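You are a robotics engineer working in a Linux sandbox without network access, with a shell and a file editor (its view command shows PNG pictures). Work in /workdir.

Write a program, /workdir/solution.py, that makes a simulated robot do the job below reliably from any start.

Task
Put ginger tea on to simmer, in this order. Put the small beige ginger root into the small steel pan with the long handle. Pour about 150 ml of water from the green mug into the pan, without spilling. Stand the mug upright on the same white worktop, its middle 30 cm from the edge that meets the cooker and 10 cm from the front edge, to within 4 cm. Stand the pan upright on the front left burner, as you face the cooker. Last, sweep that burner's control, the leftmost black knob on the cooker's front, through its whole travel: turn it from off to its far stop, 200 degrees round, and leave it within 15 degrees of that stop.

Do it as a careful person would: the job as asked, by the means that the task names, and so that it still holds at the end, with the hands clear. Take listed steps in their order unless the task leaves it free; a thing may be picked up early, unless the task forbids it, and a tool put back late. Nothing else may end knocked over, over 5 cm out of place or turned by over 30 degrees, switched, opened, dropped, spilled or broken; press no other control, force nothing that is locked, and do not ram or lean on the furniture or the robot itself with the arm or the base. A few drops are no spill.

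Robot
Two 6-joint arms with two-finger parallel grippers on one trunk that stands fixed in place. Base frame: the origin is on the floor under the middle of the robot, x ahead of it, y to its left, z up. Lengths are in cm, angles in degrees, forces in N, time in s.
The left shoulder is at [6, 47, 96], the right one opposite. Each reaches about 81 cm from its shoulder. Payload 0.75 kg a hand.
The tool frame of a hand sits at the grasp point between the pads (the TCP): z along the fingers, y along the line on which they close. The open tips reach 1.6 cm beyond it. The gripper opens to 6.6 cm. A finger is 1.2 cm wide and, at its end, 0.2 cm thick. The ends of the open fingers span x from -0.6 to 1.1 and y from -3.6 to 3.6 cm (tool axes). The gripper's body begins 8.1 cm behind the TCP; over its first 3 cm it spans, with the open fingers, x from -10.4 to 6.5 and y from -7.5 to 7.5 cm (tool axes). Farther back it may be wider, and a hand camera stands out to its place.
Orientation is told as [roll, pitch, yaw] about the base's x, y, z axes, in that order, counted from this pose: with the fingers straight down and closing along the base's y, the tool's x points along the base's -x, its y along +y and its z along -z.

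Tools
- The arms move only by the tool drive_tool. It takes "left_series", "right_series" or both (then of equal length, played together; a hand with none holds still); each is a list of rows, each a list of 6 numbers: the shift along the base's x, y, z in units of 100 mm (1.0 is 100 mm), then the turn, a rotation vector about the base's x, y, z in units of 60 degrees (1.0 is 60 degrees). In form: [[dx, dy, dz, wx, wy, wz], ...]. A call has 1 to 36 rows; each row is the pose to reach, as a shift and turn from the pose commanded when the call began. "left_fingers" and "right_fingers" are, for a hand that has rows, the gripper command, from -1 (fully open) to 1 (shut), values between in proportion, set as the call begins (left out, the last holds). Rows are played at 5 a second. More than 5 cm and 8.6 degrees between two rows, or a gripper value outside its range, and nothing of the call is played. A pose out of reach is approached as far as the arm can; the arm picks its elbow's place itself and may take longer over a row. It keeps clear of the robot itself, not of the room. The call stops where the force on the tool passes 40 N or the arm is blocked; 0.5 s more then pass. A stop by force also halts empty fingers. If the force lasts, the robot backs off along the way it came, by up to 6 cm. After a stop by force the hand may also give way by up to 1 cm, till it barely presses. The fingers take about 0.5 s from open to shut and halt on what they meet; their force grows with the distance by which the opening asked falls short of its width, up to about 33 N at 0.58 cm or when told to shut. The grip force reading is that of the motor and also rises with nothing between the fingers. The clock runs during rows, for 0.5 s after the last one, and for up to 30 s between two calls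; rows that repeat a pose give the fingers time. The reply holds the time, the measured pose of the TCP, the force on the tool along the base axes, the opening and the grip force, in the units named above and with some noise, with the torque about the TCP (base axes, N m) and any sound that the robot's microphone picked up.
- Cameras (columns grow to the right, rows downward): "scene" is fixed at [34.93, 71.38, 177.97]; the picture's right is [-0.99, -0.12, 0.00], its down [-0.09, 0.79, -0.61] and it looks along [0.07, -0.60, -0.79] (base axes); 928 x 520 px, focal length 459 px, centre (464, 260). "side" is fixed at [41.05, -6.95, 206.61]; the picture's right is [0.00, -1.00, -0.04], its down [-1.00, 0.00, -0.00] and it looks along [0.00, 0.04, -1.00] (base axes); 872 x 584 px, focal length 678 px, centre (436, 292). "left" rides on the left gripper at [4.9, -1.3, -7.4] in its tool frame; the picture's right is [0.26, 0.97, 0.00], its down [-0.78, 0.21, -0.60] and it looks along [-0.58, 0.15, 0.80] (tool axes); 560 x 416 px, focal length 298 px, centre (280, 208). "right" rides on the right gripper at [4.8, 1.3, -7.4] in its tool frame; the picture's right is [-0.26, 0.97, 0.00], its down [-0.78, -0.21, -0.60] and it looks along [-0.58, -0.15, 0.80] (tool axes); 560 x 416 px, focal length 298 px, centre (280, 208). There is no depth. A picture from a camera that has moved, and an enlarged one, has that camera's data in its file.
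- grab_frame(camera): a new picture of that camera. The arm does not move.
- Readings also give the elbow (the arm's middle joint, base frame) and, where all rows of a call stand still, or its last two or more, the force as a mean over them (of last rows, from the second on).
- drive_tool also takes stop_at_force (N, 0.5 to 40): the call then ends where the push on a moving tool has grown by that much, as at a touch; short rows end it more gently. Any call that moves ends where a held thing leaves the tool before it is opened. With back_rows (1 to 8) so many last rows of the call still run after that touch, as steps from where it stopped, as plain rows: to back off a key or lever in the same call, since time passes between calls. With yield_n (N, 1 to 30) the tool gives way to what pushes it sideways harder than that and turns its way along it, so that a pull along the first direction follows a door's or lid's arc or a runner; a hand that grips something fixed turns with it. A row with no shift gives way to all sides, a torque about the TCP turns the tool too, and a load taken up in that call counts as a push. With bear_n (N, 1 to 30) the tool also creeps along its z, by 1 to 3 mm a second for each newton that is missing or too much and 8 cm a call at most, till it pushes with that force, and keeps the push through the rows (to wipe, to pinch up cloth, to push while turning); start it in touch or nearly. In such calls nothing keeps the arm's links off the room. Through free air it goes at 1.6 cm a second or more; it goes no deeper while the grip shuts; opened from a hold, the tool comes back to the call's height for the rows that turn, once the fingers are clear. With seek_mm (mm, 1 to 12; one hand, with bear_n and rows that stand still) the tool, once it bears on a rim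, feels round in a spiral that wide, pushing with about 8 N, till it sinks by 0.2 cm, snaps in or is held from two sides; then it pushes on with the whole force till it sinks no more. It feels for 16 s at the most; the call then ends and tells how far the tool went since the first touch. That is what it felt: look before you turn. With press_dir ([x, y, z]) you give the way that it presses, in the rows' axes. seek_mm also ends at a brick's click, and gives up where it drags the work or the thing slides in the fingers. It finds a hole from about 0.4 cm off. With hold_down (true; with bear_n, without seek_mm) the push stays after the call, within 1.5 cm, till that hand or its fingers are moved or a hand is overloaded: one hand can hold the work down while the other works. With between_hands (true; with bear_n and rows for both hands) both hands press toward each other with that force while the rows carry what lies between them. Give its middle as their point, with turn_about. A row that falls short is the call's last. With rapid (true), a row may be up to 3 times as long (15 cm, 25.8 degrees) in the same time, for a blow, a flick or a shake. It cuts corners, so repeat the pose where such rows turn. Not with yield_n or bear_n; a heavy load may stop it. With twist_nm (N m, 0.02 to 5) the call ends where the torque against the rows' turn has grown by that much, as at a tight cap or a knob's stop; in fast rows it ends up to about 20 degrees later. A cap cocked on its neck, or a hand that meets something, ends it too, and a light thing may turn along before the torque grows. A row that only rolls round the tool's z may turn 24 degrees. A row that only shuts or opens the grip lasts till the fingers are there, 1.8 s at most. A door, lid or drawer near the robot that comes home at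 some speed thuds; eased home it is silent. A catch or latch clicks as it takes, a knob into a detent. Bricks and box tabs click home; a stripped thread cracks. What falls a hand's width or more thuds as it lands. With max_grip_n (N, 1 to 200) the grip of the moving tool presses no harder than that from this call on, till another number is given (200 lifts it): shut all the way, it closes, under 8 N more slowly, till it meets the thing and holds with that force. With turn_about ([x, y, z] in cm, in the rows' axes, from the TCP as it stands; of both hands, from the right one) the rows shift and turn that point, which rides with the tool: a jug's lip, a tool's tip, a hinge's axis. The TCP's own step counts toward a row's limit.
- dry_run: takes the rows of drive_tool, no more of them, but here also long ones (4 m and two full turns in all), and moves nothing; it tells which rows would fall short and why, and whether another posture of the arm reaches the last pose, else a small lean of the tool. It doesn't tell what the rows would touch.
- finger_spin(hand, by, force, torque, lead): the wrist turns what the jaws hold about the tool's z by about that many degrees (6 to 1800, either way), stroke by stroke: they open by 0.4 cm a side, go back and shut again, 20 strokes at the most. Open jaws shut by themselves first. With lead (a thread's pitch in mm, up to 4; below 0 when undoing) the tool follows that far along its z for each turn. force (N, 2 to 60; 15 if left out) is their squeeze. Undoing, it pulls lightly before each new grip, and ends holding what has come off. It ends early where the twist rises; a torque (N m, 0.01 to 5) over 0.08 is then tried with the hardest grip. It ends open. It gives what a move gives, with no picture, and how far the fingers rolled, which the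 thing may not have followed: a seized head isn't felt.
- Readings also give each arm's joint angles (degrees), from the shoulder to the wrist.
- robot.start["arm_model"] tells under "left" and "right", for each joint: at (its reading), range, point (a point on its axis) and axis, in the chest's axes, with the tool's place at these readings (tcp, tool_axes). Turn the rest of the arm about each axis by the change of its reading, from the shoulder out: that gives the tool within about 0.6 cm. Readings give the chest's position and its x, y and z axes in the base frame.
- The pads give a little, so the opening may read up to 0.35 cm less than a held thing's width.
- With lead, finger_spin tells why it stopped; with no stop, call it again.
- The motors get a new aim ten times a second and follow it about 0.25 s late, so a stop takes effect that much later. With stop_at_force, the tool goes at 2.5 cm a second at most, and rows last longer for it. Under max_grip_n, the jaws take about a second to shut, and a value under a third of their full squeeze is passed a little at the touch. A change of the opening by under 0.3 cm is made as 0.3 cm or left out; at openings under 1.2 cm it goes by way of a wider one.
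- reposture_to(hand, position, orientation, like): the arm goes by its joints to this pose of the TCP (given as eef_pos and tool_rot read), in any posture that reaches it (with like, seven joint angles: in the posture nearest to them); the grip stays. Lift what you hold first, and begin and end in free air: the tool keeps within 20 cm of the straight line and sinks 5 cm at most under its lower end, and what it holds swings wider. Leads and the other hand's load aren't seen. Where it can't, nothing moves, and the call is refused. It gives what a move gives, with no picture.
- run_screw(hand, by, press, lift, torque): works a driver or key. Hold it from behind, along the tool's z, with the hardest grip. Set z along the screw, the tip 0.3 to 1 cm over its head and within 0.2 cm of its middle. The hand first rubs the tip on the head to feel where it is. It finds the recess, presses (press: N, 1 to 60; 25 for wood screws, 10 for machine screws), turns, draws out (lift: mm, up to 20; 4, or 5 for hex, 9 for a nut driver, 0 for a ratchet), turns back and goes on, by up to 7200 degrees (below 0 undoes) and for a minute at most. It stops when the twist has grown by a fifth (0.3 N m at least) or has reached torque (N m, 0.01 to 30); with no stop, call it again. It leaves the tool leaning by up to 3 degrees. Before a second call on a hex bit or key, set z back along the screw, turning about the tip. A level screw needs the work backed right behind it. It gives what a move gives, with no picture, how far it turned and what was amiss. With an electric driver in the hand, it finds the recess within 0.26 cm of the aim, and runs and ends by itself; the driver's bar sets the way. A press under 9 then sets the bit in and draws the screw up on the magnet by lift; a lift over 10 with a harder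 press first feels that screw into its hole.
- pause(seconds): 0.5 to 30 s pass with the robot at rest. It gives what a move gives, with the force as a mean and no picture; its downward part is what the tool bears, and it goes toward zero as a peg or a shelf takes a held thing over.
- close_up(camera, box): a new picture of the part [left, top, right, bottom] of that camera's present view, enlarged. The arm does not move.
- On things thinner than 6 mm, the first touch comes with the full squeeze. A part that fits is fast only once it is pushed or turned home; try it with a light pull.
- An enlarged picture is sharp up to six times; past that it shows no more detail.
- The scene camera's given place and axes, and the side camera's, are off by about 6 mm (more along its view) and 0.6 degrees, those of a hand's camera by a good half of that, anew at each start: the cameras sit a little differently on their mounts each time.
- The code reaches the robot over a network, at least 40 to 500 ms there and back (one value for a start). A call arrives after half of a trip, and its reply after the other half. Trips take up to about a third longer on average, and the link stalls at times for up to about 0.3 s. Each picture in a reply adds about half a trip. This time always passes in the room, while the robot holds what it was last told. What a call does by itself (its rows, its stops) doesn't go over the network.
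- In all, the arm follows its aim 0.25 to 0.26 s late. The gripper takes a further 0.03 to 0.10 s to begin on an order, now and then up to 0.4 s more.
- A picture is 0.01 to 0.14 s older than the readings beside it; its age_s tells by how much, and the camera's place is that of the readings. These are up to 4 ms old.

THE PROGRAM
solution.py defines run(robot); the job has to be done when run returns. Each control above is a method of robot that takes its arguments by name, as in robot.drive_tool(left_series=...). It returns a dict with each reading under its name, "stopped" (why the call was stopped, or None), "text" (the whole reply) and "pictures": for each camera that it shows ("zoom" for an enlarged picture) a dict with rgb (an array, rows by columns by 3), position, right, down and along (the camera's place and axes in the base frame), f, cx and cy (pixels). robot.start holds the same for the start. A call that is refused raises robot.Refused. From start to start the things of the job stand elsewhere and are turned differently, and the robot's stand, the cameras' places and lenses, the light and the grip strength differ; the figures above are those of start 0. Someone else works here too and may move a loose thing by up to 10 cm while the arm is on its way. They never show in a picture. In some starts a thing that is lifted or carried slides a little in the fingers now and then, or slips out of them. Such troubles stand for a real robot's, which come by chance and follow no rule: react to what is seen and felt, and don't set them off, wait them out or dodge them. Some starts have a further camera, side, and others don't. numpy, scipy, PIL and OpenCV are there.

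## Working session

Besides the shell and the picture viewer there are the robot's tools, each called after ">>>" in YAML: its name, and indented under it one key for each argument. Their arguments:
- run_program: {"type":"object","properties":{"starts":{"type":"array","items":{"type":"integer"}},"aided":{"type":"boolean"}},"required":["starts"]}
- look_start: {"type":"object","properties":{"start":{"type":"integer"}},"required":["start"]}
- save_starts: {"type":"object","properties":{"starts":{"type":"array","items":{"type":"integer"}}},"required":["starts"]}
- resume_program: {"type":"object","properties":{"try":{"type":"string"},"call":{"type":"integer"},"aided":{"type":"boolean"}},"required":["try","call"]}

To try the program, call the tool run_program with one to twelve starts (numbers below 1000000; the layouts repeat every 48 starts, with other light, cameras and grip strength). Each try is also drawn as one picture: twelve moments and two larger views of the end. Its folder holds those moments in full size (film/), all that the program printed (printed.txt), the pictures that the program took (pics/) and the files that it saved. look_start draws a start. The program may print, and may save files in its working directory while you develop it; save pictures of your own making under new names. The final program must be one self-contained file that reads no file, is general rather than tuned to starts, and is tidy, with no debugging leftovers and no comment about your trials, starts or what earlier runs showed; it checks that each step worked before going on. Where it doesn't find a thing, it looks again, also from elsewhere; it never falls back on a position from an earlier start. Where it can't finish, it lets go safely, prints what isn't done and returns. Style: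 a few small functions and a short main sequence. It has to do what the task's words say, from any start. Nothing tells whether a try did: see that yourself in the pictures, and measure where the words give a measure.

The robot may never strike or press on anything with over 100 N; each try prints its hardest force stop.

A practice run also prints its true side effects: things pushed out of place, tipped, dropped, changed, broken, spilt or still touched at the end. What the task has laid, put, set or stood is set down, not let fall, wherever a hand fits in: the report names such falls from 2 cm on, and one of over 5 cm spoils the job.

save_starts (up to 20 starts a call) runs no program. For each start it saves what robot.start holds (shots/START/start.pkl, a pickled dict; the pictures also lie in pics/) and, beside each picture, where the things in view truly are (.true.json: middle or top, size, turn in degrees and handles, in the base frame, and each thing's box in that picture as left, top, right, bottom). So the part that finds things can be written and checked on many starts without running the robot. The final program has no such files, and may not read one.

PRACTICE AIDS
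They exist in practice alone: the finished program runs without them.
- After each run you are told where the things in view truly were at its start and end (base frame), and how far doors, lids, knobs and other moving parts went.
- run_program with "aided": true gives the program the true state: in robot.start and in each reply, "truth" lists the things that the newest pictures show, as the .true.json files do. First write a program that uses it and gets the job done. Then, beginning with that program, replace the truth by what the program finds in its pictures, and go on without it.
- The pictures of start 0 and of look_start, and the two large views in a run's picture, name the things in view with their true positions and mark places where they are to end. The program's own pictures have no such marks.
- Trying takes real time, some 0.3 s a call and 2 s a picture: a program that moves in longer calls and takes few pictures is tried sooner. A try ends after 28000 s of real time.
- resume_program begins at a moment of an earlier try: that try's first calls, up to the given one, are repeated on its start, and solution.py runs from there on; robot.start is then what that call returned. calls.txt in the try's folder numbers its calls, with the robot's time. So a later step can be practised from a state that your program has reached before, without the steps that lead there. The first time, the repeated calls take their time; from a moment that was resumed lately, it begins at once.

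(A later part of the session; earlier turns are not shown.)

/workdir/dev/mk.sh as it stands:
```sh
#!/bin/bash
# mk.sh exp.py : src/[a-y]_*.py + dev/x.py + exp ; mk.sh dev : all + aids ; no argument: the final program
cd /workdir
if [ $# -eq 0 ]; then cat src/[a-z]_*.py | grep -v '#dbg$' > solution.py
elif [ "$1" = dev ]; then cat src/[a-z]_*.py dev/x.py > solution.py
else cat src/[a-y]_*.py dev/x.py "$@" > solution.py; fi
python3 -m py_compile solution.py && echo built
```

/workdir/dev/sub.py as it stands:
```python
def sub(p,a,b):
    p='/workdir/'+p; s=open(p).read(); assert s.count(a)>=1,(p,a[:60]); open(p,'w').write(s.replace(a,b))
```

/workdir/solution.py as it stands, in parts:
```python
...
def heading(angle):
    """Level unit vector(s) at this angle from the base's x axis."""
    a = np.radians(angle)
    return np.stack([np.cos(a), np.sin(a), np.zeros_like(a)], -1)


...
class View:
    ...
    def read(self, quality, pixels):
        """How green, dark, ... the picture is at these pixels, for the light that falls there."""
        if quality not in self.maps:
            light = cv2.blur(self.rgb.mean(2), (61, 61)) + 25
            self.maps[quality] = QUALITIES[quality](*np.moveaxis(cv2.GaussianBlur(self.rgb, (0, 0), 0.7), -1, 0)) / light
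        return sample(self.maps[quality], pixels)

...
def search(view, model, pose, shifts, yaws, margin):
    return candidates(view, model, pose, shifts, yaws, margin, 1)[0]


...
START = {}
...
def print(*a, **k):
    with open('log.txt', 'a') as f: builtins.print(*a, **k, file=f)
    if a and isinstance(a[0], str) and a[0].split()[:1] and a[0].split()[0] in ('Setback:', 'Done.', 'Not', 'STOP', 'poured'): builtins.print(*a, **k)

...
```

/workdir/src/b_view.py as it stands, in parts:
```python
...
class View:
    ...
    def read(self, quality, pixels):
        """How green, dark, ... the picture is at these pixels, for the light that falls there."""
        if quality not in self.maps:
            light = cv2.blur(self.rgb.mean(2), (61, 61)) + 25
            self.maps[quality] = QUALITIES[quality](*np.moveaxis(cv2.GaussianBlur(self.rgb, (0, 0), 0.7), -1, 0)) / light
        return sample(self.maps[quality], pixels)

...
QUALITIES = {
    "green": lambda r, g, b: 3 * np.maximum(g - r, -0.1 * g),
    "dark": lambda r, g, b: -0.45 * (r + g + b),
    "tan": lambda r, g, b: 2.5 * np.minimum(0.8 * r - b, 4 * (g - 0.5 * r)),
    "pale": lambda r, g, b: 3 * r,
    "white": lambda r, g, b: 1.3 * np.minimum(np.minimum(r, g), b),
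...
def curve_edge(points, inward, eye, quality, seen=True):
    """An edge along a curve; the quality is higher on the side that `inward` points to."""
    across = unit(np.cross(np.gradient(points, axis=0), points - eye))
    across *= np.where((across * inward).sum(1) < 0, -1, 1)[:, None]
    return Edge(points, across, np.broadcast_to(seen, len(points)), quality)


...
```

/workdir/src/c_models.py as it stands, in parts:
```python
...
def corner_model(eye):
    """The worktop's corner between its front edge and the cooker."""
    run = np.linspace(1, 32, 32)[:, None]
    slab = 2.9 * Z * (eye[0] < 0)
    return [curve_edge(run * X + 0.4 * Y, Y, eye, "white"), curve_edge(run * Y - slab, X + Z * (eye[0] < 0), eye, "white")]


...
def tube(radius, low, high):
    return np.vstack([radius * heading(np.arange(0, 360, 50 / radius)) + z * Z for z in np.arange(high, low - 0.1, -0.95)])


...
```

```bash
cd /workdir; cat src/i_pan.py src/k_knob.py src/z_main.py; echo -------; cat dev/x.py; cat dev/e29.py
```

```text
# ---------------------------------------------------------------- the pan

def burner_views(hand, place):
    for distance, dip in ((24, 85), (17, 70), (30, 75)):
        hand.hover(place, distance, dip)
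        yield hand.look()


def find_burner(kitchen):
    """The middle of the burner nearest to the worktop's corner, level with its grate."""
    near = np.r_[kitchen.corner + [15, -17, 0.2], 0, 0, 0]
    for view in burner_views(kitchen.right, near[:3] - 2 * X):
        ring = search(view, burner_model, near, grid((8, 8, 0), 0.25), [0], 0.35)
        print('burner', ring[:3] - kitchen.corner, contrast(view, burner_model, ring, np.zeros((1, 3)), 0.35), turn_of(kitchen.right.skew))  #dbg
        if contrast(view, burner_model, ring, np.zeros((1, 3)), 0.35)[0] > 0.55:
            return np.r_[ring[:2], GRATE_Z]
    raise Setback("the burner wasn't found")


def pan_grip(pan, dip, back=0.0, above=0.0, roll=90):
    """One finger lies along the top of the handle and one under it, so that the pan can't swing down."""
    place = pan[:3] + (15.5 + back) * heading(pan[3]) + (7.3 + 0.24 * back + above) * Z
    return place, aim(pan[3] + 180, dip) @ turn(Z * roll)


def take_pan(kitchen):
    """The hand dips more than the handle slopes, so that its body clears the cooker's grate."""
    hand = kitchen.right

    def go_and_look(pan):
        hand.travel(*first_in_reach(hand.side, (pan_grip(pan, dip, 8.5, 7, roll=0) for dip in (50, 45, 40, 35, 30))))
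        return hand.look()

    pan, _ = kitchen.inspect(hand, PAN, go_and_look)
    hand.move(*pan_grip(pan, 32, 11, 3), speed=14)
    hand.move(*pan_grip(pan, 27, 9), speed=6, within=0.4)
    show(hand, 'near')  #dbg
    view = hand.look()
    seen = search(view, pan_handle_end_on, pan, grid((1.8, 1.8, 1.5), 0.3), [0], 0.2)
    seen, score = fit([view], pan_handle_end_on, seen, [0.5, 0.5, 0.5, 0, 0, 0], 0.4)
    print('handle', seen[:3] - pan[:3], round(score, 2), turn_of(hand.skew))  #dbg
    if score < 0.15:
        raise Setback("the pan's handle isn't before the fingers")
    for back in (8, 2):
        hand.move(*pan_grip(seen, 27, back), speed=5, within=0.4)
    hand.move(*pan_grip(seen, 27), speed=3)
    print('at handle', hand.place - pan_grip(seen, 27)[0], hand.reading('wrist_force'))  #dbg
    hand.grasp(PAN, seen, 200)
    show(hand, 'grip'); print(true_tilt(hand, PAN))  #dbg
    return seen[:2] - pan[:2]


def lift_pan(kitchen):
    """A stretched arm can't lift the pan, so it slides it nearer first, short of the cooker."""
    hand, pan = kitchen.right, kitchen.poses["pan"]
    back = heading(pan[3])
    slide = min(norm(hand.span) - 46, (pan[1] - kitchen.corner[1] - PAN_RADIUS - 2) / max(-back[1], 0.1))
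    if slide > 0:
        hand.move(hand.place + slide * back + Z, speed=4)
        hand.taken_at = hand.place, hand.axes
        kitchen.poses["pan"] = pan + np.r_[slide * back, 0, 0, 0]
    hand.move(hand.place + 6 * Z + 1.5 * back, speed=5, within=8)
    hand.move(hand.place + 10 * Z + 3 * back, turn(np.cross(Z, back) * 12) @ hand.axes, speed=6, within=3)
    show(hand, 'lifted'); print(true_tilt(hand, PAN))  #dbg


def stand_pan(kitchen, shift):
    """The pan hangs a little nose down from the fingers; it comes level again as it is lowered."""
    hand, goal = kitchen.right, np.r_[kitchen.burner[:2] + shift, GRATE_Z, HANDLE_COURSE, 0, 0]
    hand.set_down(*pan_grip(goal, 15, above=0.4))
    print('down', true_tilt(hand, PAN))  #dbg
    kitchen.poses["pan"] = goal
    hand.let_go(-10 * hand.axes[:, 2])


def pan_on_cooker(kitchen):
    """Where the pan stands near the burner. Its black handle is lost against the cooker."""
    for view in burner_views(kitchen.right, kitchen.burner):
        pan = find(view, BOWL, np.r_[kitchen.burner, 0], grid((11, 11, 0), 0.35), near_by=True)
        print('off burner', LOG[-1][1][:3] - kitchen.burner, round(LOG[-1][2], 2))  #dbg
        if pan is not None:
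            return pan[:3]
    kitchen.locate(PAN)
    raise Setback("the pan is still on the worktop")


def nudge_pan(kitchen, pan):
    """The shut fingers dip into the pan, well above the water, and draw it by its wall to the burner's middle."""
    hand, way = kitchen.right, heading(bearing(kitchen.burner - pan))
    inside, middle = (np.r_[place[:2], pan[2] + PAN_HEIGHT - 0.9] for place in (pan, kitchen.burner))
    course = bearing(middle - SHOULDERS[hand.side])
    _, axes = first_in_reach(hand.side, ((middle + 5 * way, aim(course, dip)) for dip in range(75, 50, -5)))
    fingers = hand_cloud(0) @ axes.T
    end = middle + (PAN_RADIUS - (fingers[fingers[:, 2] < 1] @ way).max()) * way
    hand.travel(inside + 7 * Z, axes)
    hand.move(inside + 3 * Z, axes, speed=4, within=0.6, right_fingers=1)
    for place in (inside, end, middle + 2 * Z):
        hand.creep(place, axes)
    hand.move(middle + 10 * Z, axes, speed=8)
    hand.fingers(6.6)


def put_pan(kitchen):
    if kitchen.poses["pan"][1] > kitchen.corner[1]:
        kitchen.burner = find_burner(kitchen)
        shift = take_pan(kitchen)
        lift_pan(kitchen)
        stand_pan(kitchen, shift)
    for near_enough in (2.3, 2.8, 3.5):
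        pan = pan_on_cooker(kitchen)
        if norm(pan[:2] - kitchen.burner[:2]) < near_enough:
            return
        nudge_pan(kitchen, pan)
    raise Setback("the pan doesn't stand on the burner's middle")


# ---------------------------------------------------------------- the knob

def knob_grip(pivot, swing, back=0.0):
    """The tool's pose on the knob's base, swung about the knob's axis. It dips, to clear the robot's stand."""
    around = turn(-X * swing)
    return pivot + around @ [-2.35 - back, 0, 0.3], around @ aim(0, 47)


def read_knob(hand, pivot, swing, reach):
    """Where the knob near this place stands and how far it is turned."""
    for back, look_swing in ((2.4, swing), (3.6, swing + 12), (5, 10)):
        hand.move(*knob_grip(pivot, look_swing, back), within=0.5, **{f"{hand.side}_fingers": -0.8})
        view = hand.look()
        spots = candidates(view, dial_model, np.r_[pivot, 0, 0, -90], grid([reach] * 3, (0.7, 0.3, 0.3)), [0], 0.3, 3)
        dial, score = best_fit(view, dial_model, spots, [2, 2, 2, 0, 0, 0], 0.5)
        mark = search(view, mark_model, dial, grid((0, 0.16, 0.16), 0.05), range(-60, 300, 4), 0.08)
        mark, plain = fit([view], mark_model, mark, [0, 0.5, 0.5, 15, 0, 0], 0.12)
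        print('knob', dial[:3] - pivot, round(score, 2), 'angle', round(mark[3], 1), round(plain, 2), true_knob(hand))  #dbg
        if min(score, plain) > 0.4:
            return dial[:3], mark[3]
    raise Setback("the knob doesn't show")


def stroke_start(side, pivot):
    """The first swing about the knob's axis at which the wrist keeps away from the shoulder and from its stops."""
    def easy(swing):
        poses = [knob_grip(pivot, swing, back) for back in (0, 3.4)]
        return all(norm(span_of(side, *pose)) > 15 and 0 < postures(side, *pose)[0][6] < 160 for pose in poses)
    return next(filter(easy, range(-25, 10, 5)), 10)


def stroke_knob(hand, pivot, start, swing):
    """Turns the knob by its round base, with a grip so light that it slips at the stop."""
    hand.move(*knob_grip(pivot, start, 1.3), speed=4, within=0.3)
    hand.move(*knob_grip(pivot, start), speed=3)
    hand.touch(X, 3, 5)
    print('at', turn(X * start) @ (hand.place - pivot), hand.reading('wrist_force'))  #dbg
    hand.fingers(0, rows=8, max_grip_n=14)
    place, axes = hand.place, hand.axes
    swings = [*np.linspace(0, swing, int(swing / 4) + 2)[1:], swing]
    hand.play([(pivot + turn(-X * a) @ (place - pivot), turn(-X * a) @ axes) for a in swings])
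    print('turned', round(swing), hand.opening, turn(X * (start + swing)) @ (hand.place - pivot), hand.reading('wrist_force'))  #dbg
    hand.fingers(6.0, rows=4)
    hand.move(hand.place - 3 * X, speed=8)


def turn_knob(kitchen):
    hand = kitchen.right
    pivot = kitchen.corner + [-2.8, -14, -6]
    first = stroke_start(hand.side, pivot)
    hand.travel(*knob_grip(pivot, max(first, 0), 4.5))
    pivot, _ = read_knob(hand, pivot - 1.5 * X, max(first, 0), 3.5)
    aimed_at = 0
    for _ in range(16):
        pivot, angle = read_knob(hand, pivot, first, 1.5)
        if aimed_at > KNOB_TRAVEL + 8 and angle > KNOB_TRAVEL - 6:
            return hand.move(hand.place + 15 * Z)
        swing = np.clip(KNOB_TRAVEL + 12 - angle, 10, 42)
        stroke_knob(hand, pivot, first, swing)
        aimed_at = angle + swing
    raise Setback("the knob hasn't come to its far stop")


# ---------------------------------------------------------------- the job

def clear_hands(kitchen):
    for hand in (kitchen.left, kitchen.right):
        for _ in range(3):
            try:
                hand.withdraw()
                break
            except Exception as trouble:
                print(f"Setback: {trouble}")


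def attempt(kitchen, step, things):
    """Tries a step a few times. Whatever goes wrong, the hands withdraw, and these things are sought anew."""
    for number in range(6):
        try:
            if number and things:
                kitchen.locate(*things)
            step(kitchen)
            return True
        except Exception as trouble:
            print(f"Setback: {trouble}")
            if not isinstance(trouble, Setback): import traceback; builtins.print(traceback.format_exc()[-700:])  #dbg
            clear_hands(kitchen)
    return False


def run(robot):
    START.update(robot.start)  #dbg
    kitchen = Kitchen(robot)
    steps = [("finding the things", Kitchen.survey, ()),
             ("the ginger into the pan", put_ginger, (MUG, PAN)),
             ("the water into the pan and the mug to its place", add_water, (MUG, PAN)),
             ("the pan onto the burner", put_pan, ()),
             ("the knob to its far stop", turn_knob, ())]
    while steps and attempt(kitchen, *steps[0][1:]):
        steps.pop(0)
    clear_hands(kitchen)
    print("Not done: " + "; ".join(step[0] for step in steps) if steps else "Done.")
-------


# ---- development aids
import pickle
from PIL import Image
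np.set_printoptions(precision=2, suppress=True, linewidth=200)
def hands(robot):
    readings = dict(robot.start)
    return Hand(robot, "left", readings), Hand(robot, "right", readings)
def show(h, tag=''):
    L = h.readings; s = h.side
    print(tag, 't', L['t'], s[0], h.place, np.array(L[s+'_tool_rot']), 'F', np.round(L[s+'_wrist_force']), 'w', h.opening, L[s+'_gripper_force'], 'q', np.round(L[s+'_joint angles']), L.get('stopped') or '')
def keep(h, pic, name):
    pickle.dump({'pic': pic, 'state': {k: v for k, v in h.readings.items() if k not in ('pictures', 'arm_model')}, 'skew': h.skew}, open(name+'.pkl', 'wb'))
    Image.fromarray(np.asarray(pic['rgb'])).save(name+'.png')
def snap(h, name, level=True):
    v = h.look(level); keep(h, h.readings['pictures'][h.side], name); return v
def zoom(h, cam, P, r, name=None):
    v = View(START['pictures'][cam]); u, w = v.project(np.asarray(P, float)); s = r*v.scale(np.asarray(P, float))
    box = [max(0, u-s), max(0, w-s), min(v.size[0], u+s), min(v.size[1], w+s)]
    p = h.call('close_up', camera=cam, box=[int(round(b)) for b in box])['pictures']['zoom']
    if name: keep(h, p, name)
    return View(p)
def truth(h, name):
    for t in h.readings.get('truth') or []:
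        if t['name'] == name: return t
def brief(t): return t and {k: v for k, v in t.items() if k not in ('name', 'size', 'box', 'moves', 'axis', 'shut_open')}
def true_corner(h): k = truth(h, 'front left ring')['top']; return np.array([k[0]-15.5, k[1]+17.5, 91.4])
def true_mug(h):
    t = truth(h, 'mug'); return np.r_[np.array(t['centre'][:2])-1.9*heading(t['yaw'])[:2], t['foot_top_z'][0], t['yaw'], 0, 0]
def true_pan(h):
    t = truth(h, 'milk pan'); return np.r_[np.array(t['handles'][0][:2])-16.0*heading(t['yaw'])[:2], t['foot_top_z'][0], t['yaw'], 0, 0]
START = {}
_call = Hand.call
COUNT = [0]
def _logged(self, control, **arguments):
    reply = _call(self, control, **arguments); COUNT[0] += 1
    for cam, pic in reply.get('pictures', {}).items():
        state = {k: v for k, v in self.readings.items() if k not in ('pictures', 'arm_model', 'text')}
        pickle.dump({'pic': pic, 'state': state, 'skew': self.skew, 'cam': cam}, open(f'p{COUNT[0]:03d}.pkl', 'wb'))
    return reply
Hand.call = _logged
def true_knob(h):
    t = truth(h, 'front left knob'); return t and ('true', t['now'])
def true_tilt(h, thing):
    if 'truth' not in h.readings: return ''
    zoom(h, 'scene', h.place+4*h.axes[:, 2], 17); t = truth(h, {'pan': 'milk pan', 'ginger': 'ginger root'}.get(thing.name, thing.name))
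    return t and ('true', t['tilt'], t['foot_top_z'][0])
def true_edge(h, course):
    t = truth(h, 'mug'); p = truth(h, 'milk pan')
    if not (t and p): return None
    a = turn(-heading(course)*t['tilt']) @ turn(Z*(course+180))
    return turn(-Z*course) @ (np.array(t['centre'])-a@[1.9, MUG_RADIUS, 4.75]-true_pan(h)[:3])

def true_error(h, mug, pan):
    t = truth(h, 'mug'); p = truth(h, 'milk pan')
    if not (t and p): return None
    c = bearing(pan[:3]-SHOULDERS['left'])-12; a = axes_of(mug)
    low = mug[:3]+MUG_RADIUS*a@unit(-a[2]*[1, 1, 0])
    return 'err', (turn(-Z*c) @ (mug[:3]+a@[1.9, 0, 4.75]-pan[:3]-np.array(t['centre'])+true_pan(h)[:3])).round(1), 'edge', (turn(-Z*c) @ (low-pan[:3])).round(1)
import builtins
def print(*a, **k):
    with open('log.txt', 'a') as f: builtins.print(*a, **k, file=f)
    if a and isinstance(a[0], str) and a[0].split()[:1] and a[0].split()[0] in ('Setback:', 'Done.', 'Not', 'STOP', 'poured'): builtins.print(*a, **k)

def run(robot):
    START.update(robot.start)
    K = Kitchen(robot); K.cameras = ['scene']
    K.corner = true_corner(K.left)
    K.locate(GINGER, MUG, PAN)
    for k in range(4):
        try:
            put_ginger(K); break
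        except Setback as e:
            print('Setback:', e); K.left.withdraw()
    builtins.print(*[l.strip() for l in open('log.txt') if l.split()[0] in ('at', 'touched', 'gripped', 'release')], sep=' | ')
```

```bash
cd /workdir; dev/mk.sh; cat > dev/lint.py <<'E'
import ast,re,builtins,sys
src=open('/workdir/solution.py').read(); t=ast.parse(src)
for i,l in enumerate(src.splitlines(),1):
    if len(l)>120: print('long',i,len(l))
    if re.search(r'LOG|START|show\(|true_|builtins|dbg|traceback',l): print('left',i,l)
loads={}
for n in ast.walk(t):
    if isinstance(n,ast.Name) and isinstance(n.ctx,ast.Load): loads[n.id]=loads.get(n.id,0)+1
    if isinstance(n,ast.Attribute) and isinstance(n.ctx,ast.Load): loads[n.attr]=loads.get(n.attr,0)+1
defined=set(dir(builtins))
for n in ast.walk(t):
    if isinstance(n,(ast.FunctionDef,ast.ClassDef)):
        defined.add(n.name)
        if n.name not in loads and not n.name.startswith('__'): print('unused def',n.name)
    if isinstance(n,(ast.Import,ast.ImportFrom)):
        for a in n.names:
            nm=a.asname or a.name; defined.add(nm)
            if nm not in loads: print('unused import',nm)
    if isinstance(n,ast.Name) and isinstance(n.ctx,ast.Store):
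        defined.add(n.id)
        if n.id not in loads and n.id!='_': print('unused name',n.id,n.lineno)
    if isinstance(n,ast.arg): defined.add(n.arg)
    if isinstance(n,ast.ExceptHandler) and n.name: defined.add(n.name)
    if isinstance(n,ast.Attribute) and isinstance(n.ctx,ast.Store) and n.attr not in loads: print('unused attr',n.attr)
for n in ast.walk(t):
    if isinstance(n,ast.Name) and n.id not in defined: print('undefined',n.id,n.lineno)
    if isinstance(n,ast.FunctionDef):
        used={m.id for m in ast.walk(n) if isinstance(m,ast.Name) and isinstance(m.ctx,ast.Load)}
        for m in ast.walk(n):
            if isinstance(m,ast.Name) and isinstance(m.ctx,ast.Store) and m.id not in used and m.id!='_': print('unused local',n.name,m.id)
        for a in n.args.args:
            if a.arg not in used and a.arg!='self': print('unused arg',n.name,a.arg)
print(len(src.splitlines()),'lines')
E
python3 dev/lint.py
```

```text
built
long 131 121
long 432 123
long 455 123
1328 lines
```

```bash
cd /workdir; sed -n '131p;432p;455p' solution.py; cat > dev/ed.py <<'E'
from sub import sub
sub('src/b_view.py','''            self.maps[quality] = QUALITIES[quality](*np.moveaxis(cv2.GaussianBlur(self.rgb, (0, 0), 0.7), -1, 0)) / light
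''','''            channels = np.moveaxis(cv2.GaussianBlur(self.rgb, (0, 0), 0.7), -1, 0)
            self.maps[quality] = QUALITIES[quality](*channels) / light
''')
sub('src/c_models.py','''    slab = 2.9 * Z * (eye[0] < 0)
    return [curve_edge(run * X + 0.4 * Y, Y, eye, "white"), curve_edge(run * Y - slab, X + Z * (eye[0] < 0), eye, "white")]
''','''    face = Z * (eye[0] < 0)
    return [curve_edge(run * X + 0.4 * Y, Y, eye, "white"), curve_edge(run * Y - 2.9 * face, X + face, eye, "white")]
''')
sub('src/c_models.py','''    return np.vstack([radius * heading(np.arange(0, 360, 50 / radius)) + z * Z for z in np.arange(high, low - 0.1, -0.95)])
''','''    ring = radius * heading(np.arange(0, 360, 50 / radius))
    return np.vstack([ring + z * Z for z in np.arange(high, low - 0.1, -0.95)])
''')
E
cd dev && python3 ed.py; cd ..; dev/mk.sh; python3 dev/lint.py; cp solution.py dev/final_v1.py
```

```text
            self.maps[quality] = QUALITIES[quality](*np.moveaxis(cv2.GaussianBlur(self.rgb, (0, 0), 0.7), -1, 0)) / light
    return [curve_edge(run * X + 0.4 * Y, Y, eye, "white"), curve_edge(run * Y - slab, X + Z * (eye[0] < 0), eye, "white")]
    return np.vstack([radius * heading(np.arange(0, 360, 50 / radius)) + z * Z for z in np.arange(high, low - 0.1, -0.95)])
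built
1330 lines
```

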